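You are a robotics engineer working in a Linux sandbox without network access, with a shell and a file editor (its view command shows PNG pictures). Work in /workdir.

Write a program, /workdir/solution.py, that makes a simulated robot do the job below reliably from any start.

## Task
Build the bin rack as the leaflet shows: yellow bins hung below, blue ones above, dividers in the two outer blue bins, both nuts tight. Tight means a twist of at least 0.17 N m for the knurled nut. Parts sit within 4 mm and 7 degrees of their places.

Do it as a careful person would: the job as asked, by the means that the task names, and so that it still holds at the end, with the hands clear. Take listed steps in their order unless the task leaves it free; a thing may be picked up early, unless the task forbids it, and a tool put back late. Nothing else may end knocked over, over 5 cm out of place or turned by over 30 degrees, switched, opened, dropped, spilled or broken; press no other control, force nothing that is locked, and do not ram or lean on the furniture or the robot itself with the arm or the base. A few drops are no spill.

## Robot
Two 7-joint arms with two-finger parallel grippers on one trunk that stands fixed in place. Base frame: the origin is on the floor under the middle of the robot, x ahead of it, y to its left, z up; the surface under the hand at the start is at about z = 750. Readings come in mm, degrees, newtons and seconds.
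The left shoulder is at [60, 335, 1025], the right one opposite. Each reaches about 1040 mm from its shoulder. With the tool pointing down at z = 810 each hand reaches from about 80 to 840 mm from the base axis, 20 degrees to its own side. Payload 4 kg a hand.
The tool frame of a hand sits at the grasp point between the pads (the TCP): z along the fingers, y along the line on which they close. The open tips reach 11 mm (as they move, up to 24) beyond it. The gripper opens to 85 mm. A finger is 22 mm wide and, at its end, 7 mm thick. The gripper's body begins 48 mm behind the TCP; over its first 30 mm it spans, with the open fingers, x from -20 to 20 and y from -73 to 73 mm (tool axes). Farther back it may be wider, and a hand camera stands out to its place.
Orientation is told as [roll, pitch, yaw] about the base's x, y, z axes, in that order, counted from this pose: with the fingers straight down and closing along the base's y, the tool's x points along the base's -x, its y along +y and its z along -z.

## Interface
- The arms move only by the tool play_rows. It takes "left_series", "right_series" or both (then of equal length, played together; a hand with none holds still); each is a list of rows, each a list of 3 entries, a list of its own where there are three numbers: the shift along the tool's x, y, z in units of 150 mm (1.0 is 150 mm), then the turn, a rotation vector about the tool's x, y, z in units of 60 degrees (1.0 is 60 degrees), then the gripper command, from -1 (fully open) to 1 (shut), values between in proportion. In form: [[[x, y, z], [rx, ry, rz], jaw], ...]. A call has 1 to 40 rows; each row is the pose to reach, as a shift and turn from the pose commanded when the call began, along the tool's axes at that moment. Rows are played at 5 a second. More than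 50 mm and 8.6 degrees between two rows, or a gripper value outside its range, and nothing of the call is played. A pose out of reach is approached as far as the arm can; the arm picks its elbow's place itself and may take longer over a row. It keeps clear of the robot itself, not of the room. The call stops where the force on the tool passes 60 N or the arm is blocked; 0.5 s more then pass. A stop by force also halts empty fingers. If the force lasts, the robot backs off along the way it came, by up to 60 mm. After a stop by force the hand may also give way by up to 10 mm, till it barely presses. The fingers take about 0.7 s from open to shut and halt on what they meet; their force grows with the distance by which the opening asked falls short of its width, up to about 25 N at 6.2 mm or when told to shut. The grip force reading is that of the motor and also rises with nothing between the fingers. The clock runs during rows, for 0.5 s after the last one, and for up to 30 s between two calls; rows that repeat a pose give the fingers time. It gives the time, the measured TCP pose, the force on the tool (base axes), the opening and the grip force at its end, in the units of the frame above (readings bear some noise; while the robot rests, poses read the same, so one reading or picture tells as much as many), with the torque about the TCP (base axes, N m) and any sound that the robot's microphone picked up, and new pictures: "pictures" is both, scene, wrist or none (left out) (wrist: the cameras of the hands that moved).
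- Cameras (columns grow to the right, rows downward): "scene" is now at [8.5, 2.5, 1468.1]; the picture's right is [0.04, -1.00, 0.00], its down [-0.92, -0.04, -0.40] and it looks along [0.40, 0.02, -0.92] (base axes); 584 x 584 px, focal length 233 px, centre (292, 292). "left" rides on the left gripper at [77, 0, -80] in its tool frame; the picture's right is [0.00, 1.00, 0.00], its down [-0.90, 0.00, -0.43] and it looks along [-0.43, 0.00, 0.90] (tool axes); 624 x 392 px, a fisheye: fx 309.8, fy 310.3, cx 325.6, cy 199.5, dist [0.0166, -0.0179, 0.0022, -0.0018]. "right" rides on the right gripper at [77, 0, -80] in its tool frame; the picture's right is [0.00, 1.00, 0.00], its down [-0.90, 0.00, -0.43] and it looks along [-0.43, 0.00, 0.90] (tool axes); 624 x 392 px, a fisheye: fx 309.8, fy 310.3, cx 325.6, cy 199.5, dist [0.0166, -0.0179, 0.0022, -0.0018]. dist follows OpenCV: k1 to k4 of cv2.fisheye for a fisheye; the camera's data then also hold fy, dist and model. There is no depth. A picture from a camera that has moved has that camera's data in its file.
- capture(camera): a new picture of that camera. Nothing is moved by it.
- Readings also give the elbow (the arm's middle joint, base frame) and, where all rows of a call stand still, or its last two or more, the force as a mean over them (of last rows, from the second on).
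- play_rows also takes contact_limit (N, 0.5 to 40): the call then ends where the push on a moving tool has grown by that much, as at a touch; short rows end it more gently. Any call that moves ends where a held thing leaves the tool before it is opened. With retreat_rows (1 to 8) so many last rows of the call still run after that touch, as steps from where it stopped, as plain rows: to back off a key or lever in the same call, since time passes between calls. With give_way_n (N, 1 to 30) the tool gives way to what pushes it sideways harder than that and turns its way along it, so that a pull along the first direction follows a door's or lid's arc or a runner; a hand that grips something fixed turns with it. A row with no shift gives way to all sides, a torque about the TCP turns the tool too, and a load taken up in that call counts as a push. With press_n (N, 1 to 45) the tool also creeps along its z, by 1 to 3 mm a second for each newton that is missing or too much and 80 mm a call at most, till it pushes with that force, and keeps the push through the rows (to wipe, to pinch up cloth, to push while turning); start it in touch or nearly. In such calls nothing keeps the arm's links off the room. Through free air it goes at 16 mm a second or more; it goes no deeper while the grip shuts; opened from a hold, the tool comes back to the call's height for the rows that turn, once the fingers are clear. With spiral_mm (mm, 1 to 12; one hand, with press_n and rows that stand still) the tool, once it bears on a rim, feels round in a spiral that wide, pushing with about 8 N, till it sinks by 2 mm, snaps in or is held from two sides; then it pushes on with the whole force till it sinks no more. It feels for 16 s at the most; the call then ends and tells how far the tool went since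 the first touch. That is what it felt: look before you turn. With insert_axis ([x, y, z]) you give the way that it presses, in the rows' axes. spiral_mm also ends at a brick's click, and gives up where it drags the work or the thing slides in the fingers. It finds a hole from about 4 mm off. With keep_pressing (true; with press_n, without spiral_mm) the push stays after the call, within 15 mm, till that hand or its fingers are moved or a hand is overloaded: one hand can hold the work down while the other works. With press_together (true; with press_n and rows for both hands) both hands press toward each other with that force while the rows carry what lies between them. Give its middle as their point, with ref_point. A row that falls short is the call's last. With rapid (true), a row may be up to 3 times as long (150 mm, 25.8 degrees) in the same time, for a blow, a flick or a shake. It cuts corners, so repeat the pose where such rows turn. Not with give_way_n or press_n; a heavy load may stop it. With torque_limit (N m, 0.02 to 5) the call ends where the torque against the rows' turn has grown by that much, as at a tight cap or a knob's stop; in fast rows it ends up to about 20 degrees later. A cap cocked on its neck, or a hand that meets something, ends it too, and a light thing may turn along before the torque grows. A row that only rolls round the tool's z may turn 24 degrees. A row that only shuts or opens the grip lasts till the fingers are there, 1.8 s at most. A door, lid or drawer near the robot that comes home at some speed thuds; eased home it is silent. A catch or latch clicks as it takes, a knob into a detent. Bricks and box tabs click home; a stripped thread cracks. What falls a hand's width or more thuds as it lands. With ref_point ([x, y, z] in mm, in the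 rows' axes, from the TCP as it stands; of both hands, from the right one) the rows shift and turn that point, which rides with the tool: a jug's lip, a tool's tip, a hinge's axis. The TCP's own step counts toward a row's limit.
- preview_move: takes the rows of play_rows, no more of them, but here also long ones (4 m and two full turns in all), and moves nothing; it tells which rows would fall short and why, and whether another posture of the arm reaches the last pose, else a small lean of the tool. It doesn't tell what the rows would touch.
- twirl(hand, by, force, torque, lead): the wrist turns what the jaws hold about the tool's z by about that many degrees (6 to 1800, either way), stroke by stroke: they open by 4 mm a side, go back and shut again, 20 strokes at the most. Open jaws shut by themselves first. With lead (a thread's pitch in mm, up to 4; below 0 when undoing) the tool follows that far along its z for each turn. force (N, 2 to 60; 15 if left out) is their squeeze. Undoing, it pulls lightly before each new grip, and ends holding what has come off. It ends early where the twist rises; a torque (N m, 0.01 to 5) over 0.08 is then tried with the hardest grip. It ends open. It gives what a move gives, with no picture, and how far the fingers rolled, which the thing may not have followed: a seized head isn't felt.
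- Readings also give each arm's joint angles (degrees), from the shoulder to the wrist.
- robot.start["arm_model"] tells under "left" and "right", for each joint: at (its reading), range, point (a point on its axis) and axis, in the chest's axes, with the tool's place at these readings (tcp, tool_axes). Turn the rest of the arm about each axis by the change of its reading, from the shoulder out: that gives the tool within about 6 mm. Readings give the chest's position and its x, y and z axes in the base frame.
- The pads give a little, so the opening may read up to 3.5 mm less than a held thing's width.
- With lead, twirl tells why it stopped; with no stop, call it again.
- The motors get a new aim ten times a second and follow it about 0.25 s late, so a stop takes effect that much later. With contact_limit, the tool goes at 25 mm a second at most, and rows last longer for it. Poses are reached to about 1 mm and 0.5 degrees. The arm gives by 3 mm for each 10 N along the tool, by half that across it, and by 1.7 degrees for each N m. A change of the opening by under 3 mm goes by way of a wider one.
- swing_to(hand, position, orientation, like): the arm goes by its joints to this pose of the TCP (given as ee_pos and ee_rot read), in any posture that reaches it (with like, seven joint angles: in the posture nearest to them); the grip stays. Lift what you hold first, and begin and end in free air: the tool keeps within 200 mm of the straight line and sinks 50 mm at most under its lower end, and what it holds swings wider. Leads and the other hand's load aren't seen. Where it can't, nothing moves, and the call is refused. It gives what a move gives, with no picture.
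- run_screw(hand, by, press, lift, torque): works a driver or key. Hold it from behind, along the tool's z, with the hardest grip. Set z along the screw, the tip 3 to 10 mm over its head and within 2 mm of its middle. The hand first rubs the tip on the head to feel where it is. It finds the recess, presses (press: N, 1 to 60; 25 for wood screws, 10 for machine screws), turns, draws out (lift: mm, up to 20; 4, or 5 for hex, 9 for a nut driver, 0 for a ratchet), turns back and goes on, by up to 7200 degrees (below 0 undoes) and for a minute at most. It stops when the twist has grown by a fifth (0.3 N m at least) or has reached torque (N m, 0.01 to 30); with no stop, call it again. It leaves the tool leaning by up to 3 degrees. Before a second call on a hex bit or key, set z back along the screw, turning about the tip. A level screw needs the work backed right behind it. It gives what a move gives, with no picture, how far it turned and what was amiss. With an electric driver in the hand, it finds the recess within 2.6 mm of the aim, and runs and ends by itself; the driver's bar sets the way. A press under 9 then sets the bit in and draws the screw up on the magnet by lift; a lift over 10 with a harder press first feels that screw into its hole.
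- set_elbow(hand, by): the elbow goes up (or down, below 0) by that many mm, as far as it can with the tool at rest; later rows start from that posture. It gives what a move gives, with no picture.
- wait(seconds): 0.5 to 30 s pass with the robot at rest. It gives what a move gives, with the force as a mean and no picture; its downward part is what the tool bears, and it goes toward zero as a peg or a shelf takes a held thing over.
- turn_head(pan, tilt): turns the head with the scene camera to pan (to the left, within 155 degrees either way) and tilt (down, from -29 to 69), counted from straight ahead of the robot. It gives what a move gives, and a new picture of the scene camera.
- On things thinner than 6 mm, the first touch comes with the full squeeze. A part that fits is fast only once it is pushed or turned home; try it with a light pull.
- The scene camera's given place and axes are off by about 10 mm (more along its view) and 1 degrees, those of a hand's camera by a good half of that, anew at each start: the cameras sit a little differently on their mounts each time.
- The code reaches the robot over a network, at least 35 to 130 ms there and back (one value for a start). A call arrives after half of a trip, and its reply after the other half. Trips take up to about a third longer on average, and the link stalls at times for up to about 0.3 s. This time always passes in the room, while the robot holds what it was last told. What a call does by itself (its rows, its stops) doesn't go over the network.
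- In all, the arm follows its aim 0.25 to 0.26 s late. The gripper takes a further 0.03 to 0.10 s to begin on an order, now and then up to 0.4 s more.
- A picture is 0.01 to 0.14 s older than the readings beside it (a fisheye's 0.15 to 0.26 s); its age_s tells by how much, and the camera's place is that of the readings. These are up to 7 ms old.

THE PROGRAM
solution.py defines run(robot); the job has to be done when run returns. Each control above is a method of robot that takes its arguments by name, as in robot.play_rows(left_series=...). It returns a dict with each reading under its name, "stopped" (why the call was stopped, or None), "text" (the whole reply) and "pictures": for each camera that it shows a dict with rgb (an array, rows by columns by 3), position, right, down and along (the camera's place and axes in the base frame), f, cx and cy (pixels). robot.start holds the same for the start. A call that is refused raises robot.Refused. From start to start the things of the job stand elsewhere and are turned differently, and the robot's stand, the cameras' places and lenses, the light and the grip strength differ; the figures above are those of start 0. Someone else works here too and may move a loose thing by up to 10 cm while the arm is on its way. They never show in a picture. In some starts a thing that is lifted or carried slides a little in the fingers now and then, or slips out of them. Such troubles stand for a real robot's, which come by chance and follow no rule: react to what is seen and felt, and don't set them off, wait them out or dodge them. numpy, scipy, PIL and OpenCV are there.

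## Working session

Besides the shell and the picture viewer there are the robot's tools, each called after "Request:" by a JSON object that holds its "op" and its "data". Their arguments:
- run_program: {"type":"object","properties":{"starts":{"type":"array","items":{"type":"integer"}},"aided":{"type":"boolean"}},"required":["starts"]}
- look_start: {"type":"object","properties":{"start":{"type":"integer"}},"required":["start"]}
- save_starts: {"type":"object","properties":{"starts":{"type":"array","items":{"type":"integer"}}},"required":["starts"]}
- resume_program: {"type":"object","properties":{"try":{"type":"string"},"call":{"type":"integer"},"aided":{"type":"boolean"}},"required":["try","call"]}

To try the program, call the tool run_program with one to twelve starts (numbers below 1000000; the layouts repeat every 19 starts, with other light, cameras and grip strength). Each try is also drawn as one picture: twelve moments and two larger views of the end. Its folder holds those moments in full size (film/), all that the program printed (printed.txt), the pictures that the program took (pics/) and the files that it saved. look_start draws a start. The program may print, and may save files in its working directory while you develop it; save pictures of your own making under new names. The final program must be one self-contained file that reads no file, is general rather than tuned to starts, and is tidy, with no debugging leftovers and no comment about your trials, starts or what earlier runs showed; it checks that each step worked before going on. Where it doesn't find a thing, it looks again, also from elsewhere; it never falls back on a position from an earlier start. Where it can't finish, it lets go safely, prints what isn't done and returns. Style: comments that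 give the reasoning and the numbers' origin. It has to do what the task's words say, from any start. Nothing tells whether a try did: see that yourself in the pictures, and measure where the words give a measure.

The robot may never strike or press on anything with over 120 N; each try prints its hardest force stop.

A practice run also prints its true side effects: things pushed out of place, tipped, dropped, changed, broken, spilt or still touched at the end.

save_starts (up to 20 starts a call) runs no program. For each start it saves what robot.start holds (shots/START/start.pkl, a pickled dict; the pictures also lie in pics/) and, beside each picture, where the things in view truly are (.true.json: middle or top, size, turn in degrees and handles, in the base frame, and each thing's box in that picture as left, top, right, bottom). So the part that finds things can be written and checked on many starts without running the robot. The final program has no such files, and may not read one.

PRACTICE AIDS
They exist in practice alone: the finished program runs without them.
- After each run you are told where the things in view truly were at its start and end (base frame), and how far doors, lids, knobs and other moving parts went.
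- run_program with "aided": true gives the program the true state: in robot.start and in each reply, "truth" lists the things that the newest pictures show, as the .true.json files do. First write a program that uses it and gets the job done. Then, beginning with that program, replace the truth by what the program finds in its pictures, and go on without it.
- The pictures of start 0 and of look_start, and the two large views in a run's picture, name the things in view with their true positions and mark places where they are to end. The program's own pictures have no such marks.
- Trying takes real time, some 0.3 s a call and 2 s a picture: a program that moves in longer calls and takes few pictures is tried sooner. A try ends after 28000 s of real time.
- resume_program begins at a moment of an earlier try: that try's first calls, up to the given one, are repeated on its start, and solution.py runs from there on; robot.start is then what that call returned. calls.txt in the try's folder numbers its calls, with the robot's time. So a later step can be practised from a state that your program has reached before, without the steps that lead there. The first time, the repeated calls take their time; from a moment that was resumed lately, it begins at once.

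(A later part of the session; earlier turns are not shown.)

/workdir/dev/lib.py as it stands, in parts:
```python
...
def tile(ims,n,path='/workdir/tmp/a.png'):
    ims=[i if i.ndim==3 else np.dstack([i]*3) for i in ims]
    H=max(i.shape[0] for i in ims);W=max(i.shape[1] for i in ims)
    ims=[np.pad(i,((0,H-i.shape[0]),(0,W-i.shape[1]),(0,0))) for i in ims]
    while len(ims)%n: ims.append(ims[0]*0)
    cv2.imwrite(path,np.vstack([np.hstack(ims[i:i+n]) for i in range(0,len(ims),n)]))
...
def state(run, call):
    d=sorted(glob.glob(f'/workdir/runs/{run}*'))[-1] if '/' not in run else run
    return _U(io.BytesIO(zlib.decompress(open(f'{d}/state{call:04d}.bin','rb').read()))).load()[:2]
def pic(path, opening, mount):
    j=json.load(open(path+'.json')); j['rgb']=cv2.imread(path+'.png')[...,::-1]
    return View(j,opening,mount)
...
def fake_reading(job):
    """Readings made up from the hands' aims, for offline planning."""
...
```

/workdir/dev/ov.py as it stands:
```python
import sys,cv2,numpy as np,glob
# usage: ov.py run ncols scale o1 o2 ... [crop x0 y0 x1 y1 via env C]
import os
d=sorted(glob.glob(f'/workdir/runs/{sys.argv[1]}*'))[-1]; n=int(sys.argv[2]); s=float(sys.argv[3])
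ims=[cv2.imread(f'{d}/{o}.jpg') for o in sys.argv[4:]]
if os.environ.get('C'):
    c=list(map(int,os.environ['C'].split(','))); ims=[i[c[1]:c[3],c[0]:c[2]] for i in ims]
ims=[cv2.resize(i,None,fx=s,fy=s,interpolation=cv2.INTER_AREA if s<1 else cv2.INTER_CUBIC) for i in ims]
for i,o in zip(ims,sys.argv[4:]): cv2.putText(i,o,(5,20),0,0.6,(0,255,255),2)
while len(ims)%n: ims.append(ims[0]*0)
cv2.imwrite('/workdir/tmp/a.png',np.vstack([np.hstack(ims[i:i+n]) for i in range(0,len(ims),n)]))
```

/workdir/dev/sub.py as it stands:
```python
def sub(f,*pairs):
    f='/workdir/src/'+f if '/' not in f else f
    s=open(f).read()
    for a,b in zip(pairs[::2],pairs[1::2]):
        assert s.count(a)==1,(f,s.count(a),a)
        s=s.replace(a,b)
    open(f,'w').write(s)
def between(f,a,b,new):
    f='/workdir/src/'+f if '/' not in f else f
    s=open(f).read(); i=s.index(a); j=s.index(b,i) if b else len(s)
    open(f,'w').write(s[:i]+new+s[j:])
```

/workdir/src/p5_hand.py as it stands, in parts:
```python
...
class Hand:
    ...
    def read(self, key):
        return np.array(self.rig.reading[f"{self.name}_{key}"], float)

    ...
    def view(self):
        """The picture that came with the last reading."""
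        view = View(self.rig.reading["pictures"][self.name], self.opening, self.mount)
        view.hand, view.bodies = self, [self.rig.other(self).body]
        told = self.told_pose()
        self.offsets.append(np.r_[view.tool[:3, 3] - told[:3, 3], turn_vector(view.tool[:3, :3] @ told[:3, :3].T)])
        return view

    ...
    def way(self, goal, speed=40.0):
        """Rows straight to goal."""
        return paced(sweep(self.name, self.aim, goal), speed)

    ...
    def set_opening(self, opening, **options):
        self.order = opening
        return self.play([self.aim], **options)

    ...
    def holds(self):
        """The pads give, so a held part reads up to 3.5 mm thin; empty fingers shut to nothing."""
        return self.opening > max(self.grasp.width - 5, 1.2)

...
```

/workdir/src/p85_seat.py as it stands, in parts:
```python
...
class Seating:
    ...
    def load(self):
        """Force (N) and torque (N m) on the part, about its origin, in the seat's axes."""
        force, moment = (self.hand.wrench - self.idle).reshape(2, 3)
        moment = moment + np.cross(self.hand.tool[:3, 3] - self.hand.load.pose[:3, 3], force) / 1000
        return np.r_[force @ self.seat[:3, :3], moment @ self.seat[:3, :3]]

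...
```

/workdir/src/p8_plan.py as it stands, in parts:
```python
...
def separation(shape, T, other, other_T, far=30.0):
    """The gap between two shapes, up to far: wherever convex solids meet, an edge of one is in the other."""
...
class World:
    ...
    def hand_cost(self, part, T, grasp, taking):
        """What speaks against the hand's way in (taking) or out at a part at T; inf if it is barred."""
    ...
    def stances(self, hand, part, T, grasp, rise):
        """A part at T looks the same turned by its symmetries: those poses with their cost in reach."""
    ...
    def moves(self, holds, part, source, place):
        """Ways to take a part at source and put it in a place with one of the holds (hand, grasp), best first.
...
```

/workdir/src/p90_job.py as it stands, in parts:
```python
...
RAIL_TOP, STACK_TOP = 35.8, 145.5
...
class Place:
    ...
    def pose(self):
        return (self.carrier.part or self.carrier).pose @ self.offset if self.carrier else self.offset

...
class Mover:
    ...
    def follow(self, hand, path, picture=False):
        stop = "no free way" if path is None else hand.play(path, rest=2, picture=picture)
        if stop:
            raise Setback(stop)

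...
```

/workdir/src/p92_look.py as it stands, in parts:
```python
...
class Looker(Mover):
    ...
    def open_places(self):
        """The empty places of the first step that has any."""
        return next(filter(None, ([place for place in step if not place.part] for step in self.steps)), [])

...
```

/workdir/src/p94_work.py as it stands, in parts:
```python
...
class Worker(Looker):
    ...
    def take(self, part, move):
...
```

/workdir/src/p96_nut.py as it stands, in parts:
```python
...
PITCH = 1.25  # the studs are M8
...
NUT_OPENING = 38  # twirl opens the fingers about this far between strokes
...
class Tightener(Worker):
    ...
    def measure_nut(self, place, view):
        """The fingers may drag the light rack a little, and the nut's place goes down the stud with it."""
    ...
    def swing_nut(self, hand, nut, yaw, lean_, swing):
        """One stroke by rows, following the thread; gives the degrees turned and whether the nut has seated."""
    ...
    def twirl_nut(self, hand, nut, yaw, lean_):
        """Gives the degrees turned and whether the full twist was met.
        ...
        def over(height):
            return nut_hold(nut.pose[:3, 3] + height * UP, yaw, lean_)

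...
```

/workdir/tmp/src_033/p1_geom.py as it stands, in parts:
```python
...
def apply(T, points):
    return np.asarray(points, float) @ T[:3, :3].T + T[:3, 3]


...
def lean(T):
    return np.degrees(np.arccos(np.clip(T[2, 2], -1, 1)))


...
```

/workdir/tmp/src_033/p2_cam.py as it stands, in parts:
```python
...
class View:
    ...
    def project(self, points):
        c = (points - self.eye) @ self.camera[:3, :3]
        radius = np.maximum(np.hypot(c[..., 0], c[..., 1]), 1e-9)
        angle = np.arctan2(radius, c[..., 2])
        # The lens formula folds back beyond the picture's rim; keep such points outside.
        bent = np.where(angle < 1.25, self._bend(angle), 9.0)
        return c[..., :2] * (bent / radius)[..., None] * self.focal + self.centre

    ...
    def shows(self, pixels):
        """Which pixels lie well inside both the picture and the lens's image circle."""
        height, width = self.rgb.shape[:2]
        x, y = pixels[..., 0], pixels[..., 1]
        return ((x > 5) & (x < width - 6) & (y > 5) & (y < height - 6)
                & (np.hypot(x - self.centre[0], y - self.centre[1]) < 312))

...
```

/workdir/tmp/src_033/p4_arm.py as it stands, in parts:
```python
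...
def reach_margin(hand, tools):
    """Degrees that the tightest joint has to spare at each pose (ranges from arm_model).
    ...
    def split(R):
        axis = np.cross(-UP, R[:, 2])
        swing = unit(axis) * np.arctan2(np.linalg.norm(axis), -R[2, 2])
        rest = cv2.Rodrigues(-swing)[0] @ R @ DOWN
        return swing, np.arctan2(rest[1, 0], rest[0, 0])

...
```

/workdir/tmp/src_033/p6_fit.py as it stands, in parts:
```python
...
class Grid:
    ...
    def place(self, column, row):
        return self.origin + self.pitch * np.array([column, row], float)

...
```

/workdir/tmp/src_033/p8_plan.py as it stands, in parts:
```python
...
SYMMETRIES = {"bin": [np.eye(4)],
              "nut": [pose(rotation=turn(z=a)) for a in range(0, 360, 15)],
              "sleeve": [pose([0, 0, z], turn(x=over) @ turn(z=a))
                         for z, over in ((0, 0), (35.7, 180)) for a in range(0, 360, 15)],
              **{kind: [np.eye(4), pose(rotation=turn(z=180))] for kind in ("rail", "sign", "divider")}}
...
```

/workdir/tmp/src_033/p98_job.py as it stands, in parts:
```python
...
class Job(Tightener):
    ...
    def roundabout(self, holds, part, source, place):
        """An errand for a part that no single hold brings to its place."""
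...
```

```bash
cd /workdir; python - <<'E'
exec(open('dev/sub.py').read())
between('p96_nut.py','        swinging, firm, twirls','        self.follow(hand, hand.way(over(38), 15))','''        resists, firm = False, 0  # firm: how often a freshly set hand has met the full twist
        for stroke in range(60 if lean_ else 12):  # the thread is some six turns long
            # Swinging pads may slip on a seated nut unfelt, so near the seat twirl takes every third stroke.
            if lean_ and not resists and (place.offset[2, 3] > STACK_TOP + 1.5 or stroke % 3):
                turned, resists = self.swing_nut(hand, nut, yaw, swing_lean, swing)
            else:
                turned, resists = self.twirl_nut(hand, nut, yaw, lean_)
                firm = (firm if turned < 45 else 0) + resists
            hand.set_opening(NUT_OPENING)
            self.follow(hand, hand.way(over(3)), picture=True)
            place.offset[2, 3] -= PITCH * turned / 360
            self.measure_nut(place, hand.view())
            if firm == 2:
                break
''')
E
for s in 20 24 42 36 34 48; do echo == $s; grep -E 'INDUCED|SETBACK|PLAN divider|found divider|found full' runs/037_start$s/dev.txt | awk '/PLAN divider/{p=1} p' | cut -c1-150 | head -14; done
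```

```text
== 20
#484 t1136 PLAN divider [661 103 781] L3/0=0.8
#558 t1273 PLAN divider [617 103 781] L3/15=1.8
#571 t1306 INDUCED divider [591 -96 941] 21/27
#571 t1306 SETBACK the divider slipped out of the fingers
#585 t1335 found divider [699.4 -98.7 751. ] d [0. 0. 0. 0. 0. 0.] 0.87 seen 267 o135
#585 t1335 SETBACK no hand can bring the divider to its place
#611 t1412 SETBACK no hand can bring the divider to its place
#640 t1499 SETBACK no hand can bring the divider to its place
#669 t1586 SETBACK no hand can bring the divider to its place
#698 t1673 SETBACK no hand can bring the divider to its place
#727 t1761 SETBACK no hand can bring the divider to its place
#756 t1848 SETBACK no hand can bring the divider to its place
#785 t1934 SETBACK no hand can bring the divider to its place
== 24
#1538 t3198 PLAN divider [647 263 781] L3/0=0.8
#1552 t3235 INDUCED divider [471 141 933] 12/24
#1552 t3235 SETBACK the divider slipped out of the fingers
#1565 t3261 found divider [522.8 179.6 751.6] d [0. 0. 0. 0. 0. 0.] 0.87 seen 515 o324
#1565 t3261 PLAN divider [603 263 781] L3/0=0.9
#1606 t3344 SETBACK no hand can bring the divider to its place
#1634 t3422 SETBACK no hand can bring the divider to its place
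#1663 t3506 SETBACK no hand can bring the divider to its place
#1692 t3591 SETBACK no hand can bring the divider to its place
#1721 t3675 SETBACK no hand can bring the divider to its place
#1750 t3760 SETBACK no hand can bring the divider to its place
#1779 t3844 SETBACK no hand can bring the divider to its place
#1808 t3930 SETBACK no hand can bring the divider to its place
#1837 t4015 SETBACK no hand can bring the divider to its place
== 42
#728 t1938 PLAN divider [718 264 781] L3/0=0.8
#734 t1954 SETBACK the divider slipped out of the fingers
#747 t1985 PLAN divider [717 264 780] L3/0=0.9
#753 t2000 SETBACK the divider slipped out of the fingers
#766 t2028 found divider [746.8 266. 770.4] d [0. 0. 0. 0. 0. 0.] 0.87 seen 398 o286
#766 t2028 PLAN divider [763 265 781] L3/0=1.6
#772 t2043 SETBACK the divider slipped out of the fingers
#785 t2070 PLAN divider [759 264 780] L3/0=1.2
#789 t2084 SETBACK the divider is not where it was
#803 t2122 PLAN divider [760 265 780] L3/15=2.8
#812 t2146 INDUCED divider [681 230 925] 4/14
#812 t2146 SETBACK the divider slipped out of the fingers
#824 t2168 PLAN divider [671 0 864] R3/0=2.2
#829 t2187 SETBACK the divider is not where it was
== 36
#502 t1109 PLAN divider [635 184 781] L3/0=0.8
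#509 t1133 SETBACK the divider slipped out of the fingers
#522 t1161 PLAN divider [634 184 781] L3/0=0.8
#559 t1234 PLAN divider [684 184 781] L3/15=1.9
#572 t1265 INDUCED divider [664 32 974] 14/26
#572 t1265 SETBACK the divider slipped out of the fingers
#585 t1291 found divider [568.9 125.7 751.2] d [0. 0. 0. 0. 0. 0.] 0.85 seen 408 o167
#585 t1291 SETBACK no hand can bring the divider to its place
#613 t1368 PLAN divider [562 101 750] L46/90>R3/0=6.7
#764 t1867 SETBACK the nut is not where it was
#785 t1919 SETBACK the nut slipped out of the fingers
#811 t1987 SETBACK no nut is in sight
#840 t2076 SETBACK no hand can bring the nut to its place
#869 t2165 SETBACK no hand can bring the nut to its place
== 34
#524 t1184 PLAN divider [708 153 781] L3/0=0.8
#554 t1249 PLAN divider [663 155 782] L3/0=1.4
#565 t1274 INDUCED divider [642 108 908] 8/46
#565 t1274 SETBACK the divider slipped out of the fingers
#578 t1300 PLAN divider [534 -114 865] R3/0=2.2
#584 t1325 SETBACK the divider is not where it was
#610 t1399 found divider [662.3 488. 752.2] d [0. 0. 0. 0. 0. 0.] 0.56 seen 518 o155
#610 t1399 PLAN divider [661 488 775] L3/0=1.0
#619 t1434 SETBACK the grip on the divider reads 0.1 mm
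#631 t1476 found divider [662. 481.3 750. ] d [0. 0. 0. 0. 0. 0.] 0.53 seen 442 o170
#631 t1476 PLAN divider [661 481 773] L3/15=1.6
#639 t1503 SETBACK the grip on the divider reads 0.0 mm
#650 t1525 found divider [664.4 708.3 748.5] d [0. 0. 0. 0. 0. 0.] 0.48 seen 170 o180
#650 t1525 PLAN divider [664 708 772] L3/15=1.6
== 48
#592 t1431 PLAN divider [694 264 781] L3/0=0.8
#627 t1500 PLAN divider [738 265 782] L3/15=1.8
#641 t1538 INDUCED divider [679 37 945] 14/24
#641 t1538 SETBACK the divider slipped out of the fingers
#666 t1606 found divider [706.8 581.6 746.1] d [0. 0. 0. 0. 0. 0.] 0.48 seen 502 o218
#666 t1606 PLAN divider [706 581 769] L3/15=1.6
#677 t1646 SETBACK the grip on the divider reads 0.0 mm
#704 t1727 SETBACK no divider is in sight
#733 t1829 found divider [706.9 581. 748.2] d [0. 0. 0. 0. 0. 0.] 0.46 seen 505 o277
#733 t1829 PLAN divider [706 580 771] L3/15=1.6
#744 t1886 SETBACK the grip on the divider reads 0.0 mm
#771 t1968 SETBACK no divider is in sight
#800 t2067 found divider [707.8 581.1 750.5] d [0. 0. 0. 0. 0. 0.] 0.48 seen 502 o332
#800 t2067 PLAN divider [706 581 774] L3/15=1.6
```

```bash
cd /workdir; awk '/^#585 /,/^#700 /' runs/037_start36/dev.txt | grep -v '^~' | grep -v 'refit\|check\|review' | cut -c1-170 | head -24; echo; awk '/^#728 /,/^#790 /' runs/037_start42/dev.txt | grep -v 'check\|review' | cut -c1-200 | head -40
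```

```text
#585 t1291 OFF 0.04 [-0.49 -0.21 -1.71 0.69 0.76 -0.17]
#585 t1291 on rack divider [660.8 -3.9 878. ] d [1.14 1.83 37.38 1.12 -2.35 -0.68] 0.09 seen 299 o161
#585 t1291 found divider [568.9 125.7 751.2] d [0. 0. 0. 0. 0. 0.] 0.85 seen 408 o167
SNAP 585
#585 t1291 SETBACK no hand can bring the divider to its place
SNAP 585
SNAP 613
#613 t1368 PLAN divider [562 101 750] L46/90>R3/0=6.7
#623 t1398 shut 46.80 46.40 e [-0.2 0.2 -0.2 -0.1 0. -0. ] F [0.8 -0.4 -0. ] M [-0.01 -0.03 0.01] w 46.8
#624 t1400 HANDOVER left [520. 90. 950.] [-0. -0.71 -0.71]
#628 t1411 grip divider [520.5 83.6 926. ] d [0. -1.14 1.86 -0.53 -0. 0. ] 0.76 seen 82 o179
#631 t1418 shut 3.20 2.80 e [0.4 -0.1 0.3 -0. -0.2 -0.1] F [-0.7 1. -0.4] M [0.03 -0.03 -0.04] w 3.2
#641 t1446 lookout 2.04 [629.49 107.18 1033.06] [0.18 -0.66 -0.73]
SNAP 642
#643 t1447 grip divider [659.4 -8.3 904.6] d [-0.62 0. -0.51 0. -0.01 0. ] 0.83 seen 72 o185
#645 t1450 grip divider [659.3 -7.6 887. ] d [0.01 0. 0.09 -0. 0.04 0. ] 0.87 seen 73 o187
#662 t1477 leg -0.11 [0. 0. 0.] None [0.7 -0.1 3.1] [-0. -0.02 0.06] [1.4 1.4]
#665 t1481 OFF 0.64 [0.13 -1.25 1.9 -0.57 0.08 0.79]
SNAP 665
#665 t1481 PLAN sign [557 -442 783] R3/0=0.3
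#673 t1504 shut 3.70 3.40 e [-0.2 -0.5 -0. -0.1 0. -0.1] F [0.6 -0.2 -0.7] M [0.06 0.02 0. ] w 3.7
#679 t1523 lookout 0.80 [555.59 167.98 1075.01] [-0. -0.68 -0.73]
SNAP 680
#681 t1524 grip sign [560.8 27.7 939.3] d [4.64 0. 2.62 -0. 0.37 0. ] 0.83 seen 402 o194

#728 t1938 refit blue bin [667.8 -71.8 837.8] d [1.18 0.7 0.58 2.94 -0.33 -0.05] 0.81 seen 207 o261
#728 t1938 OFF 0.80 [1.18 0.7 0.58 2.94 -0.33 -0.05]
SNAP 728
#728 t1938 PLAN divider [718 264 781] L3/0=0.8
#730 t1945 refit divider [719.3 265.4 757.5] d [-0.05 0.04 -0.02 0.02 0.01 0.05] 0.64 seen 60 o262
#731 t1947 refit divider [719.2 265.7 757.4] d [0.29 0.05 -0.04 0.16 0.06 0.08] 0.68 seen 119 o263
~#732 t1950 down None e [0.7 -0.3 0.7 -0.1 0.2 -0.1] F [-0.1 0.4 0.3] M [0.01 -0.01 0.03] w 16.9
#733 t1952 shut 2.50 2.80 e [0.4 -0.2 0.4 -0.1 0.1 -0.1] F [-0.8 0.3 0. ] M [0. -0.01 0.02] w 2.5
  #734 play_rows {'pictures': 'wrist'} | stopped in row 10 (left hand): the held thing left the tool; the commanded pose is now the measured one
#734 t1954 SETBACK the divider slipped out of the fingers
SNAP 734
#747 t1985 refit foot [709.6 28.5 749. ] d [0.43 -0.05 2.15 0. 0. 0.1 ] 0.58 seen 3123 o264
#747 t1985 refit foot [709.6 28.5 749.1] d [-0.02 -0. 0.04 0. 0. 0. ] 0.58 seen 3122 o265
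#747 t1985 refit divider [764.3 265.7 757.3] d [-0.08 -0.09 -0.01 -0.12 0.13 0.01] 0.73 seen 363 o266
#747 t1985 refit divider [678.9 131.2 841.6] d [0.93 0.75 1.38 0.06 -1.26 -0.05] 0.24 seen 130 o267
#747 t1985 OFF 0.01 [0.93 0.75 1.38 0.06 -1.26 -0.05]
#747 t1985 on rack divider [679.4 135.8 860.2] d [-3.76 1.72 19.89 1.3 7.31 -2.25] 0.05 seen 206 o268
#747 t1985 refit divider [662.9 -72.6 840.3] d [0.62 -3.14 -2.1 1.05 0.1 0.02] 0.40 seen 28 o269
#747 t1985 OFF 0.08 [0.62 -3.14 -2.1 1.05 0.1 0.02]
#747 t1985 on rack divider [670.4 -64.1 851.7] d [-8.26 4.39 9.04 -1. 14.21 -2.51] 0.24 seen 85 o270
#747 t1985 refit divider [718.1 264.6 756.5] d [-0.05 -0.71 -0.42 -1.06 0.19 0.42] 0.67 seen 169 o271
SNAP 747
#747 t1985 PLAN divider [717 264 780] L3/0=0.9
#749 t1990 refit divider [718.8 263.9 756.6] d [-0.08 -0.22 0.01 -0.39 0. 0.04] 0.83 seen 57 o272
#750 t1992 refit divider [719. 263.9 756.3] d [0.04 -0.2 -0.25 -0.52 0. -0.43] 0.78 seen 122 o273
~#751 t1996 down None e [-0.5 0.3 -0.4 -0. 0.1 -0. ] F [0.3 -0.4 -0.1] M [0. -0. 0.01] w 17.3
#752 t1997 shut 2.50 2.80 e [-0.3 0.2 -0.4 -0. 0. -0. ] F [-0.4 -0.4 -0.4] M [0.01 -0.02 -0. ] w 2.5
  #753 play_rows {'pictures': 'wrist'} | stopped in row 11 (left hand): the held thing left the tool; the commanded pose is now the measured one
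#753 t2000 SETBACK the divider slipped out of the fingers
SNAP 753
#766 t2028 refit foot [709.6 28.4 749.1] d [0.14 -0.03 0.02 0. 0. -0.06] 0.59 seen 2154 o274
#766 t2028 refit foot [709.6 28.4 749.1] d [0. -0. 0. 0. 0. -0.] 0.59 seen 2154 o275
#766 t2028 refit divider [764. 265.6 758.1] d [-0.05 0.06 0.14 0.03 0.04 -0.05] 0.70 seen 367 o276
#766 t2028 refit divider [680.3 132.9 840.1] d [-0.96 1.98 -0.19 1.98 1.41 -0.52] 0.27 seen 109 o277
#766 t2028 OFF 0.00 [-0.96 1.98 -0.19 1.98 1.41 -0.52]
#766 t2028 on rack divider [678.3 135. 863.7] d [-3.07 0.69 23.43 1.15 4.78 -0.32] 0.05 seen 168 o278
#766 t2028 refit divider [665.8 -72.2 842.6] d [0. 0. 0. 0. 0. 0.] 0.00 seen 0 o279
#766 t2028 OFF 0.00 [0. 0. 0. 0. 0. 0.]
#766 t2028 on rack divider [665.8 -72.2 844.6] d [0.01 0.1 2. 0. 0. 0. ] 0.00 seen 0 o280
#766 t2028 refit divider [716.3 265.7 757.9] d [0.4 0.62 -0.22 0.28 0.36 -1.35] 0.27 seen 176 o281
```

```bash
cd /workdir; python - <<'E'
import pickle,glob
f=sorted(glob.glob('runs/037_start20/truth*.pkl'))
t=pickle.load(open([x for x in f if int(x[-8:-4])>=580][0],'rb'))
print(type(t)); 
for o in (t if isinstance(t,list) else t.get('things',t)): print(o if len(str(o))<260 else str(o)[:260])
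E
C=300,100,1000,600 python dev/ov.py 037_start20 1 1.2 o135; cp tmp/a.png tmp/b.png;  C=200,0,1100,700 python dev/ov.py 037_start24 1 1 o324
```

```text
<class 'list'>
{'name': 'rack foot', 'centre': [492.0, -76.0, 830.0], 'size': [330.0, 130.0, 160.0], 'yaw': -13.0, 'tilt': 0, 'foot_top_z': [750.0, 910.0]}
{'name': 'bin rail', 'centre': [501.0, -37.0, 863.0], 'size': [322.0, 18.0, 42.0], 'yaw': -13.0, 'tilt': 2, 'foot_top_z': [842.0, 885.0]}
{'name': 'small bin', 'centre': [461.0, -64.0, 788.0], 'size': [54.0, 82.0, 40.0], 'yaw': -13.0, 'tilt': 2, 'foot_top_z': [766.0, 809.0]}
{'name': 'small bin', 'centre': [525.0, -80.0, 788.0], 'size': [54.0, 82.0, 40.0], 'yaw': -13.0, 'tilt': 2, 'foot_top_z': [766.0, 809.0]}
{'name': 'small bin', 'centre': [593.0, -95.0, 788.0], 'size': [54.0, 82.0, 40.0], 'yaw': -13.0, 'tilt': 2, 'foot_top_z': [766.0, 809.0]}
{'name': 'small bin', 'centre': [395.0, -49.0, 788.0], 'size': [54.0, 82.0, 40.0], 'yaw': -13.0, 'tilt': 2, 'foot_top_z': [766.0, 809.0]}
{'name': 'spacer sleeve', 'centre': [647.0, -71.0, 824.0], 'size': [20.0, 19.0, 36.0], 'yaw': -119.0, 'tilt': 1, 'foot_top_z': [806.0, 842.0]}
{'name': 'bin divider', 'centre': [723.0, -91.0, 751.0], 'size': [47.0, 3.0, 48.0], 'yaw': -73.0, 'tilt': 90, 'foot_top_z': [750.0, 753.0]}
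{'name': 'bin rail', 'centre': [501.0, -37.0, 791.0], 'size': [322.0, 18.0, 42.0], 'yaw': -13.0, 'tilt': 1, 'foot_top_z': [770.0, 812.0]}
{'name': 'small bin', 'centre': [527.0, -80.0, 859.0], 'size': [54.0, 82.0, 40.0], 'yaw': -13.0, 'tilt': 3, 'foot_top_z': [837.0, 882.0]}
{'name': 'small bin', 'centre': [460.0, -65.0, 859.0], 'size': [54.0, 82.0, 40.0], 'yaw': -13.0, 'tilt': 3, 'foot_top_z': [837.0, 882.0]}
{'name': 'small bin', 'centre': [593.0, -95.0, 859.0], 'size': [54.0, 82.0, 40.0], 'yaw': -13.0, 'tilt': 3, 'foot_top_z': [837.0, 882.0]}
{'name': 'small bin', 'centre': [393.0, -49.0, 859.0], 'size': [54.0, 82.0, 40.0], 'yaw': -13.0, 'tilt': 3, 'foot_top_z': [837.0, 882.0]}
{'name': 'spacer sleeve', 'centre': [355.0, -3.0, 824.0], 'size': [20.0, 19.0, 36.0], 'yaw': -55.0, 'tilt': 1, 'foot_top_z': [806.0, 842.0]}
{'name': 'bin divider', 'centre': [392.0, -52.0, 867.0], 'size': [47.0, 3.0, 48.0], 'yaw': 167.0, 'tilt': 3, 'foot_top_z': [843.0, 891.0]}
{'name': 'header sign', 'centre': [508.0, -475.0, 784.0], 'size': [322.0, 18.0, 52.0], 'yaw': -2.0, 'tilt': 0, 'foot_top_z': [758.0, 810.0]}
```

```bash
cd /workdir; export OMP_NUM_THREADS=1; cat > dev/t_why.py <<'E'
exec(open('/workdir/dev/lib.py').read())
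run,call,kind=sys.argv[1],int(sys.argv[2]),sys.argv[3]
job,x=state(run,call); fake_reading(job); W=job.world
for part in [p for p in W.parts if p.kind==kind and not p.placed]:
    print(part,part.middle,'lean',round(lean(part.pose)),'z-axis',part.pose[:3,2], 'low',apply(part.pose,part.shape.corners)[:,2].min())
    print(' near:',[(str(p),round(separation(part.shape,part.pose,p.shape,p.pose,60))) for p in W.parts if p is not part and separation(part.shape,part.pose,p.shape,p.pose,60)<60], 'clutter',round(np.linalg.norm(W.clutter-part.middle,axis=1).min()))
    for hand,g in job.holds(part):
        st=W.stances(hand,part,part.pose,g,45)
        steep=[T for T in [part.pose@S for S in SYMMETRIES[kind]] if (T@g.pose)[2,2]<-0.55]
        if steep and len(sys.argv)>4:
            c=[W.hand_cost(part,T,g,True) for _,T in st]
            print('  ',hand.name,round(g.width),g.wide,round(g.cost,1),'steep',len(steep),'margin',round(max(reach_margin(hand.name,(T@g.pose)[None])[0] for T in steep)),'stances',len(st),'cost',min(c+[99]))
    t=time.time(); takes=W.moves(job.holds(part),part,part.pose,None); print(' takes',len(takes),[(m.hand.name,round(m.grasp.width),round(m.cost,1)) for m in takes[:5]])
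    for place in job.open_places():
        puts=W.moves(job.holds(part),part,None,place); print(' puts',len(puts),collections.Counter(m.hand.name for m in puts))
        e=job.roundabout(job.holds(part),part,part.pose,place); print(' round',e and (e.cost,e.take.hand.name,e.put.hand.name,len(e.meetings),e.place is place),round(time.time()-t))
E
python dev/t_why.py 037_start20 611 divider v; python dev/t_why.py 037_start24 1634 divider v;  python dev/t_why.py 037_start36 585 divider v; python dev/t_why.py 037_start36 869 nut
```

```text
divider [722.37 -91.56 751.18] lean 90 z-axis [ 0.95  0.3  -0.  ] low 749.5435767172974
 near: [('foot', 23), ('rail', 29)] clutter 35
   left 46 64 3.0 steep 1 margin -103 stances 0 cost 99
   left 46 54 3.7 steep 1 margin -103 stances 0 cost 99
   left 46 64 3.0 steep 1 margin -103 stances 0 cost 99
   left 46 54 3.7 steep 1 margin -103 stances 0 cost 99
   left 46 64 3.0 steep 1 margin -103 stances 0 cost 99
   left 46 54 3.7 steep 1 margin -103 stances 0 cost 99
   left 46 64 3.0 steep 1 margin -103 stances 0 cost 99
   left 46 54 3.7 steep 1 margin -103 stances 0 cost 99
   right 46 64 3.0 steep 1 margin 34 stances 1 cost 99
   right 46 54 3.7 steep 1 margin 34 stances 1 cost 99
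   right 46 64 3.0 steep 1 margin 1 stances 0 cost 99
   right 46 54 3.7 steep 1 margin 1 stances 0 cost 99
   right 46 64 3.0 steep 1 margin 1 stances 0 cost 99
   right 46 54 3.7 steep 1 margin 1 stances 0 cost 99
   right 46 64 3.0 steep 1 margin 34 stances 1 cost 99
   right 46 54 3.7 steep 1 margin 34 stances 1 cost 99
 takes 0 []
 puts 46 Counter({'right': 26, 'left': 20})
 round None 1
divider [504.61 194.64 751.75] lean 90 z-axis [-0.77  0.64 -0.  ] low 749.6575279978756
 near: [('foot', 13), ('yellow bin', 34), ('yellow bin', 47)] clutter 269
   left 46 64 3.0 steep 1 margin 6 stances 0 cost 99
   left 46 54 3.7 steep 1 margin 6 stances 0 cost 99
   left 46 64 3.0 steep 1 margin 31 stances 1 cost 99
   left 46 54 3.7 steep 1 margin 31 stances 1 cost 99
   left 46 64 3.0 steep 1 margin 31 stances 1 cost 99
   left 46 54 3.7 steep 1 margin 31 stances 1 cost 99
   left 46 64 3.0 steep 1 margin 6 stances 0 cost 99
   left 46 54 3.7 steep 1 margin 6 stances 0 cost 99
   right 46 64 3.0 steep 1 margin 32 stances 1 cost 99
   right 46 54 3.7 steep 1 margin 32 stances 1 cost 99
   right 46 64 3.0 steep 1 margin 32 stances 1 cost 99
   right 46 54 3.7 steep 1 margin 32 stances 1 cost 99
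   right 46 64 3.0 steep 1 margin 32 stances 1 cost 99
   right 46 54 3.7 steep 1 margin 32 stances 1 cost 99
   right 46 64 3.0 steep 1 margin 32 stances 1 cost 99
   right 46 54 3.7 steep 1 margin 32 stances 1 cost 99
 takes 0 []
 puts 52 Counter({'left': 26, 'right': 26})
 round None 1
divider [562.67 102.9  751.25] lean 90 z-axis [-0.26 -0.97  0.  ] low 749.4619488670519
 near: [('foot', 18), ('yellow bin', 43), ('rail', 37), ('holder', 33), ('yellow bin', 40)] clutter 262
   left 46 64 3.0 steep 1 margin 38 stances 1 cost 99
   left 46 54 3.7 steep 1 margin 38 stances 1 cost 99
   left 46 64 3.0 steep 1 margin 38 stances 1 cost 99
   left 46 54 3.7 steep 1 margin 38 stances 1 cost 99
   left 46 64 3.0 steep 1 margin 38 stances 1 cost 99
   left 46 54 3.7 steep 1 margin 38 stances 1 cost 99
   left 46 64 3.0 steep 1 margin 38 stances 1 cost 99
   left 46 54 3.7 steep 1 margin 38 stances 1 cost 99
   right 46 64 3.0 steep 1 margin 23 stances 1 cost 99
   right 46 54 3.7 steep 1 margin 23 stances 1 cost 99
   right 46 64 3.0 steep 1 margin 45 stances 1 cost 99
   right 46 54 3.7 steep 1 margin 45 stances 1 cost 99
   right 46 64 3.0 steep 1 margin 45 stances 1 cost 99
   right 46 54 3.7 steep 1 margin 45 stances 1 cost 99
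   right 46 64 3.0 steep 1 margin 23 stances 1 cost 99
   right 46 54 3.7 steep 1 margin 23 stances 1 cost 99
 takes 0 []
 puts 46 Counter({'right': 26, 'left': 20})
 round None 1
nut [778.9  -35.   758.19] lean 0 z-axis [0. 0. 1.] low 748.1673843642111
 near: [('foot', 41)] clutter 44
 takes 0 []
 puts 64 Counter({'left': 32, 'right': 32})
 round None 4
```

```bash
cd /workdir; for d in runs/037_start*; do echo "== $d"; grep -E 'INDUCED|SETBACK|found' $d/dev.txt | sed -E 's/ d \[0\. 0\. 0\. 0\. 0\. 0\.\]//; s/ t[0-9]+//; s/SETBACK /!/; s/ seen [0-9]+//' | grep -v 'slipped' | awk '{k=$0; sub(/^#[0-9]+ /,"",k); if(k!=l) print; l=k}' | cut -c1-70 | head -24 | paste -sd'|' ; done
```

```text
== runs/037_start20
#166 INDUCED yellow bin [607 41 880] 33/79|#178 found yellow bin [593.2 13.6 749.6] 0.79 o040|#380 INDUCED blue bin [458 -71 915] 19/23|#394 found blue bin [397. -224.3 749.4] 0.80 o089|#571 INDUCED divider [591 -96 941] 21/27|#585 found divider [699.4 -98.7 751. ] 0.87 o135|#585 !no hand can bring the divider to its place
== runs/037_start21
#157 !the yellow bin is not where it was|#171 found yellow bin [632.3 230.8 757. ] 0.67 o043|#210 INDUCED sleeve [523 -157 883] 2/13|#222 found sleeve [469.6 -151.1 750.2] 0.64 o069|#281 INDUCED sleeve [602 -427 844] 1/34|#295 found sleeve [600.5 -439.9 749.6] 0.80 o084|#358 INDUCED rail [617 -19 956] 23/25|#370 found rail [508.3 -30.3 758.3] 0.79 o099|#473 INDUCED blue bin [660 86 932] 39/48|#545 INDUCED blue bin [656 103 959] 33/49|#571 !no blue bin is in sight
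== runs/037_start22
#105 INDUCED yellow bin [535 -44 837] 21/23|#192 !no yellow bin is in sight
== runs/037_start24
#23 INDUCED rail [497 -132 890] 19/45|#35 found rail [497.9 -170.2 757.8] 0.85 o017|#231 INDUCED sleeve [358 -65 887] 20/48|#311 !no sleeve is in sight|#368 found sleeve [375.4 -135.5 759.4] 0.45 o152|#484 INDUCED blue bin [592 79 906] 21/25|#496 found blue bin [396.6 290.5 792.2] 0.49 o184|#581 !the blue bin does not go in|#1070 !no hand can bring the blue bin to its place|#1182 !the blue bin does not go in|#1477 !no blue bin is in sight|#1491 found blue bin [577.1 167.5 754.1] 0.70 o295|#1552 INDUCED divider [471 141 933] 12/24|#1565 found divider [522.8 179.6 751.6] 0.87 o324|#1606 !no hand can bring the divider to its place
== runs/037_start26
#78 INDUCED yellow bin [569 117 849] 9/49|#90 found yellow bin [585.5 145.2 748.9] 0.80 o025|#214 INDUCED sleeve [411 -78 960] 8/12|#290 !no sleeve is in sight|#320 found sleeve [477.6 -183.4 758.4] 0.61 o107|#330 !the fingers met something at the sleeve|#344 found sleeve [477.4 -183.4 758. ] 0.54 o116|#351 !the fingers met something at the sleeve|#365 found sleeve [477.5 -183.3 758.3] 0.57 o125|#372 !the fingers met something at the sleeve|#377 found sleeve [477.4 -183.3 758.6] 0.48 o134|#384 !the fingers met something at the sleeve|#389 found sleeve [508. -202.2 759.2] 0.49 o143|#396 !the fingers met something at the sleeve|#410 found sleeve [477.5 -183.3 758.5] 0.57 o152|#417 !the fingers met something at the sleeve|#431 found sleeve [477.5 -183.4 758.5] 0.60 o161|#438 !the fingers met something at the sleeve|#443 found sleeve [477.6 -183.4 758.7] 0.48 o170|#450 !the fingers met something at the sleeve
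== runs/037_start31

== runs/037_start34
#139 !the rack is not where it was|#197 !the yellow bin is not where it was|#211 found yellow bin [393.1 60.7 749.9] 0.80 o050|#297 INDUCED sleeve [491 33 893] 23/49|#311 found sleeve [465.5 27.8 759.2] 0.63 o073|#565 INDUCED divider [642 108 908] 8/46|#584 !the divider is not where it was|#610 found divider [662.3 488. 752.2] 0.56 o155|#619 !the grip on the divider reads 0.1 mm|#631 found divider [662. 481.3 750. ] 0.53 o170|#639 !the grip on the divider reads 0.0 mm|#650 found divider [664.4 708.3 748.5] 0.48 o180|#654 !the divider is not where it was|#668 found divider [668.3 512.5 761.2] 0.48 o190|#673 !the grip on the divider reads 0.0 mm|#686 found divider [663.7 448.4 747.4] 0.46 o200|#692 !the grip on the divider reads 0.0 mm|#695 found divider [670.1 484.5 759.8] 0.51 o210|#700 !the grip on the divider reads 0.2 mm|#726 found divider [657.2 134.4 763.3] 0.64 o232|#726 !no hand can bring the divider to its place
== runs/037_start35
#198 INDUCED sleeve [563 64 953] 17/23|#223 found sleeve [618.1 501.4 754.6] 0.51 o068|#294 !the sleeve does not go in|#456 found sleeve [420.6 190.1 762.9] 0.46 o107|#502 !no hand can bring the sleeve to its place|#530 found sleeve [427.1 29.4 752.2] 0.51 o132|#539 !the sleeve is not where it was|#553 found sleeve [441.3 47.6 753.4] 0.50 o140|#553 !no hand can bring the sleeve to its place|#581 !no sleeve is in sight|#684 found sleeve [447.1 4.1 759.3] 0.45 o218|#697 found sleeve [542.8 40.8 768.8] 0.65 o234|#724 !the sleeve is not where it was|#751 !no sleeve is in sight
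== runs/037_start36
#81 INDUCED yellow bin [566 175 853] 20/71|#94 found yellow bin [571.5 159. 757.5] 0.74 o034|#450 found blue bin [562.8 296.7 756.8] 0.80 o118|#460 INDUCED blue bin [667 151 889] 36/71|#472 found blue bin [571.7 96.3 749.6] 0.75 o128|#572 INDUCED divider [664 32 974] 14/26|#585 found divider [568.9 125.7 751.2] 0.85 o167|#585 !no hand can bring the divider to its place|#764 !the nut is not where it was|#777 found nut [694.7 -318.2 757.9] 0.89 o219|#811 !no nut is in sight|#827 found nut [766.3 -38.3 766.2] 0.50 o235|#840 found nut [778.3 -35.3 748.3] 0.49 o241|#840 !no hand can bring the nut to its place|#927 found nut [768.3 -40.3 759.3] 0.47 o259|#927 !no hand can bring the nut to its place|#985 found nut [779.3 -34.3 746.9] 0.49 o272|#985 !no hand can bring the nut to its place
== runs/037_start42
#23 INDUCED rail [673 -96 965] 13/26|#48 found nut [646.9 -221.1 758.1] 0.47 o028|#147 INDUCED yellow bin [662 78 899] 15/24|#159 found yellow bin [664.9 140.2 756.3] 0.83 o056|#172 found rail [645.4 -167.2 772.4] 0.50 o073|#271 INDUCED sleeve [527 -16 851] 6/33|#285 found sleeve [493.9 -35.1 749.5] 0.61 o105|#373 !no hand can bring the rail to its place|#400 found rail [645.4 -170.2 765.8] 0.54 o136|#400 !no hand can bring the rail to its place|#429 !no rail is in sight|#459 found rail [646.3 -170.6 765.2] 0.57 o170|#459 found nut [647.4 -222.6 758. ] 0.49 o171|#459 !no hand can bring the rail to its place|#498 !the grip on the rail reads 0.0 mm|#513 found rail [643.6 -164.4 762.6] 0.79 o194|#513 found nut [654.6 -229.5 769.8] 0.80 o195|#533 found rail [623. -150.1 757.8] 0.84 o204|#630 INDUCED blue bin [631 180 931] 9/20|#642 found blue bin [643.8 209.2 756.8] 0.70 o240|#766 found divider [746.8 266. 770.4] 0.87 o286|#789 !the divider is not where it was|#812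 INDUCED divider [681 230 925] 4/14|#829 !the divider is not where it was
== runs/037_start48
#76 INDUCED yellow bin [657 66 824] 23/24|#90 found yellow bin [657.3 51.3 757.9] 0.73 o024|#127 INDUCED yellow bin [597 328 853] 1/25|#141 found yellow bin [622.2 336.5 757.8] 0.74 o051|#213 found yellow bin [604.4 238. 757.2] 0.79 o077|#254 INDUCED sleeve [692 -120 952] 54/58|#305 found sleeve [434.2 69.1 758. ] 0.60 o108|#363 INDUCED rail [639 -158 920] 8/25|#376 found rail [628.5 -224.2 757.5] 0.74 o124|#495 INDUCED blue bin [496 317 841] 1/22|#507 found blue bin [507.6 333.7 757.1] 0.73 o160|#551 INDUCED blue bin [608 314 844] 5/30|#565 found blue bin [636.2 379.3 757.2] 0.69 o177|#641 INDUCED divider [679 37 945] 14/24|#666 found divider [706.8 581.6 746.1] 0.48 o218|#677 !the grip on the divider reads 0.0 mm|#704 !no divider is in sight|#733 found divider [706.9 581. 748.2] 0.46 o277|#744 !the grip on the divider reads 0.0 mm|#771 !no divider is in sight|#800 found divider [707.8 581.1 750.5] 0.48 o332|#812 !the grip on the divider reads 0.0 mm|#824 found divider [706.7 556.3 753. ] 0.57 o347|#832 !the grip on the divider reads 0.1 mm
== runs/037_start56
#271 !nothing bears the sleeve
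```

```bash
cd /workdir; export OMP_NUM_THREADS=1; cat >> dev/lib.py <<'E'
def pics_between(run, a, b):
    """Views taken in calls a..b of a run, with the mounts from its snapshots."""
    d=sorted(glob.glob(f'/workdir/runs/{run}*'))[-1]
    calls=sorted(int(f[-8:-4]) for f in glob.glob(d+'/truth*.pkl'))
    job,_=state(run,sorted(int(f[-8:-4]) for f in glob.glob(d+'/state*.bin'))[1])
    fs=sorted(glob.glob(d+'/pics/*t.json'),key=lambda f:(int(f.split('/')[-1].split('_')[0]),f))
    groups=[]
    for f in fs:
        n=int(f.split('/')[-1].split('_')[0])
        if n==0: continue
        if groups and groups[-1][0]==n: groups[-1][1].append(f)
        else: groups.append((n,[f]))
    assert len(groups)==len(calls),(len(groups),len(calls))
    out=[]
    for c,(n,g) in zip(calls,groups):
        if a<=c<=b:
            for f in g:
                h=job.rig.left if f.endswith('left.json') else job.rig.right
                v=pic(f[:-5],85,h.mount); v.hand=h; v.call=c; out.append(v)
    return out
def truths(run,a,b,name):
    d=sorted(glob.glob(f'/workdir/runs/{run}*'))[-1]; out={}
    for f in sorted(glob.glob(d+'/truth*.pkl')):
        if a<=int(f[-8:-4])<=b:
            for o in pickle.load(open(f,'rb')):
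                if name in o['name']: out[tuple(np.round(np.array(o['centre'])/6))]=o
    return list(out.values())
def crop_at(v,p,half=60,z=3):
    u=v.project(np.array([p],float))[0]; im=(255*(v.rgb[...,::-1]/255.)**0.8).astype('u1')
    im=np.pad(im,((400,400),(400,400),(0,0))); x,y=np.clip(np.round(u+400).astype(int),half,[1424-half,1192-half])
    return cv2.resize(im[y-half:y+half,x-half:x+half],None,fx=z,fy=z,interpolation=cv2.INTER_CUBIC)
E
cat > dev/t_see.py <<'E'
exec(open('/workdir/dev/lib.py').read())
ims=[]
for run,a,b,p in eval(sys.argv[1]):
    V=[v for v in pics_between(run,a,b) if v.shows(v.project(np.array([p],float)))[0]]
    V.sort(key=lambda v:np.linalg.norm(v.eye-p)); V=V[:5:2] if len(V)>4 else V[:3]
    ims+=[crop_at(v,p,70,2.5) for v in V]+[np.zeros((9,9,3),'u1')]*(3-len(V))
    cv2.putText(ims[-3],run[4:],(5,20),0,0.6,(0,255,255),2)
tile(ims,6 if len(ims)>6 else 3)
E
python dev/t_see.py "[('037_start21',473,490,(635,174,791)),('037_start21',545,560,(665,85,818)),('037_start34',565,580,(634,143,767)),('037_start48',641,655,(686,122,889)),('037_start26',308,321,(491,-193,760)),('037_start36',815,828,(776,-35,762))]"
```

```text
Traceback (most recent call last):
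  File "/workdir/dev/t_see.py", line 4, in <module>
    V=[v for v in pics_between(run,a,b) if v.shows(v.project(np.array([p],float)))[0]]
                  ~~~~~~~~~~~~^^^^^^^^^
  File "<string>", line 85, in pics_between
AssertionError: (264, 780)
```

View /workdir/tmp/a.png

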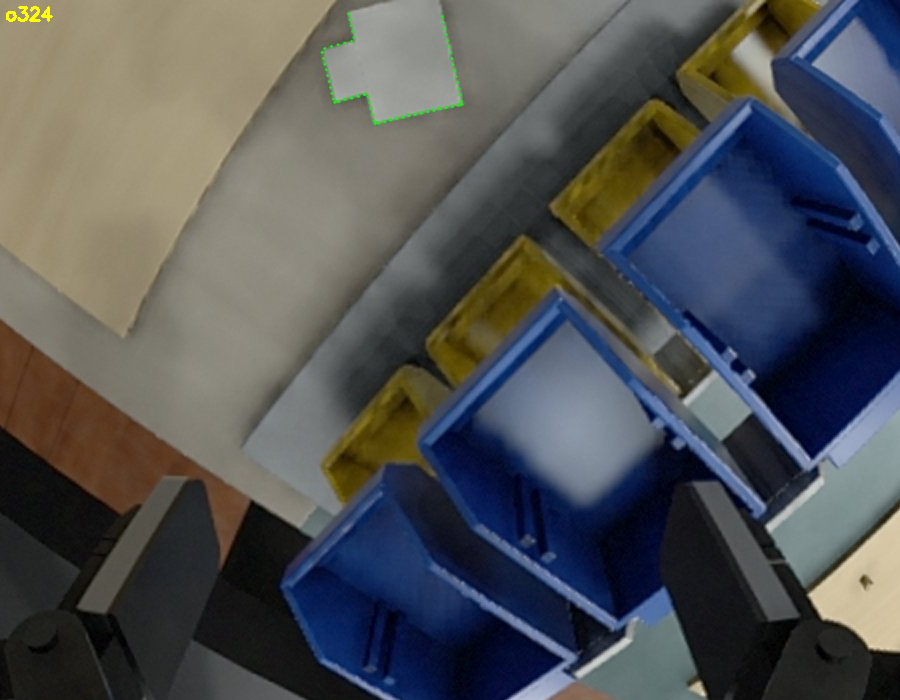

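```bash
cd /workdir; cat runs/037_start21/pics/014_left.json; echo; ls runs/037_start21/pics | sort -n | sed -n '46,70p' | paste -sd' '; sed -n '10,26p' runs/037_start21/calls.txt | paste -sd'|'; grep -E '^#(1[0-9]|2[0-6]) ' runs/037_start21/dev.txt | cut -c1-60 | paste -sd'|'; tail -1 runs/037_start21/calls.txt;  ls runs/037_start21/pics | sort -n | tail -1
```

```text
{"position": [561.2, 233.5, 1101.8], "right": [0.9966, -0.0818, 0.0011], "down": [-0.0771, -0.9335, 0.3502], "along": [-0.0275, -0.3491, -0.9367], "f": 309.8, "cx": 325.6, "cy": 199.5, "fy": 310.3, "dist": [0.0166, -0.0179, 0.0022, -0.0018], "model": "fisheye", "age_s": 0.171}
014_right.png 021_right.json 021_right.png 023_right.json 023_right.png 027_right.json 027_right.png 029_right.json 029_right.png 036_left.json 036_left.png 038_left.json 038_left.png 082_right.json 082_right.png 084_left.json 084_left.png 089_left.json 089_left.png 090_left.json 090_left.png 094_left.json 094_left.png 098_left.json 098_left.png
10 31.8 s play_rows|11 61.9 s preview_move|12 68.1 s play_rows|13 71.9 s play_rows|14 72.1 s preview_move|15 76.3 s play_rows|16 79.0 s play_rows|17 82.3 s play_rows|18 83.7 s play_rows|19 86.5 s play_rows|20 87.0 s preview_move|21 93.0 s play_rows|22 94.5 s set_elbow|23 94.8 s preview_move|24 99.7 s play_rows|25 99.8 s preview_move|26 100.8 s play_rows
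#10 t32 PLAN rail [608 -297 778] R3/0=0.5|#15 t76 refit rail [607.6 -297.4 756.7] d [0.12 0.04 -0.23 0|#16 t79 refit rail [607.1 -296.8 756.3] d [0.48 -0.65 -0.43 |#18 t84 shut 2.90 3.20 e [0.3 -0.6 0.2 0. 0.1 0. ] F [-0.3 0|#21 t93 refit foot [616.1 -20.7 749.5] d [-1.57 0.19 -0.62 0|#24 t100 lookout 1.06 [481.19 17.38 1060.73] [0.66 -0.18 -0.|#26 t101 refit foot [616.5 -17.5 750.5] d [3.18 -0.49 1.02 0|#26 t101 grip rail [617.2 -20.1 936.4] d [-0.57 0. -0.26 0. 
780 2237.3 s play_rows
838_right.png
```

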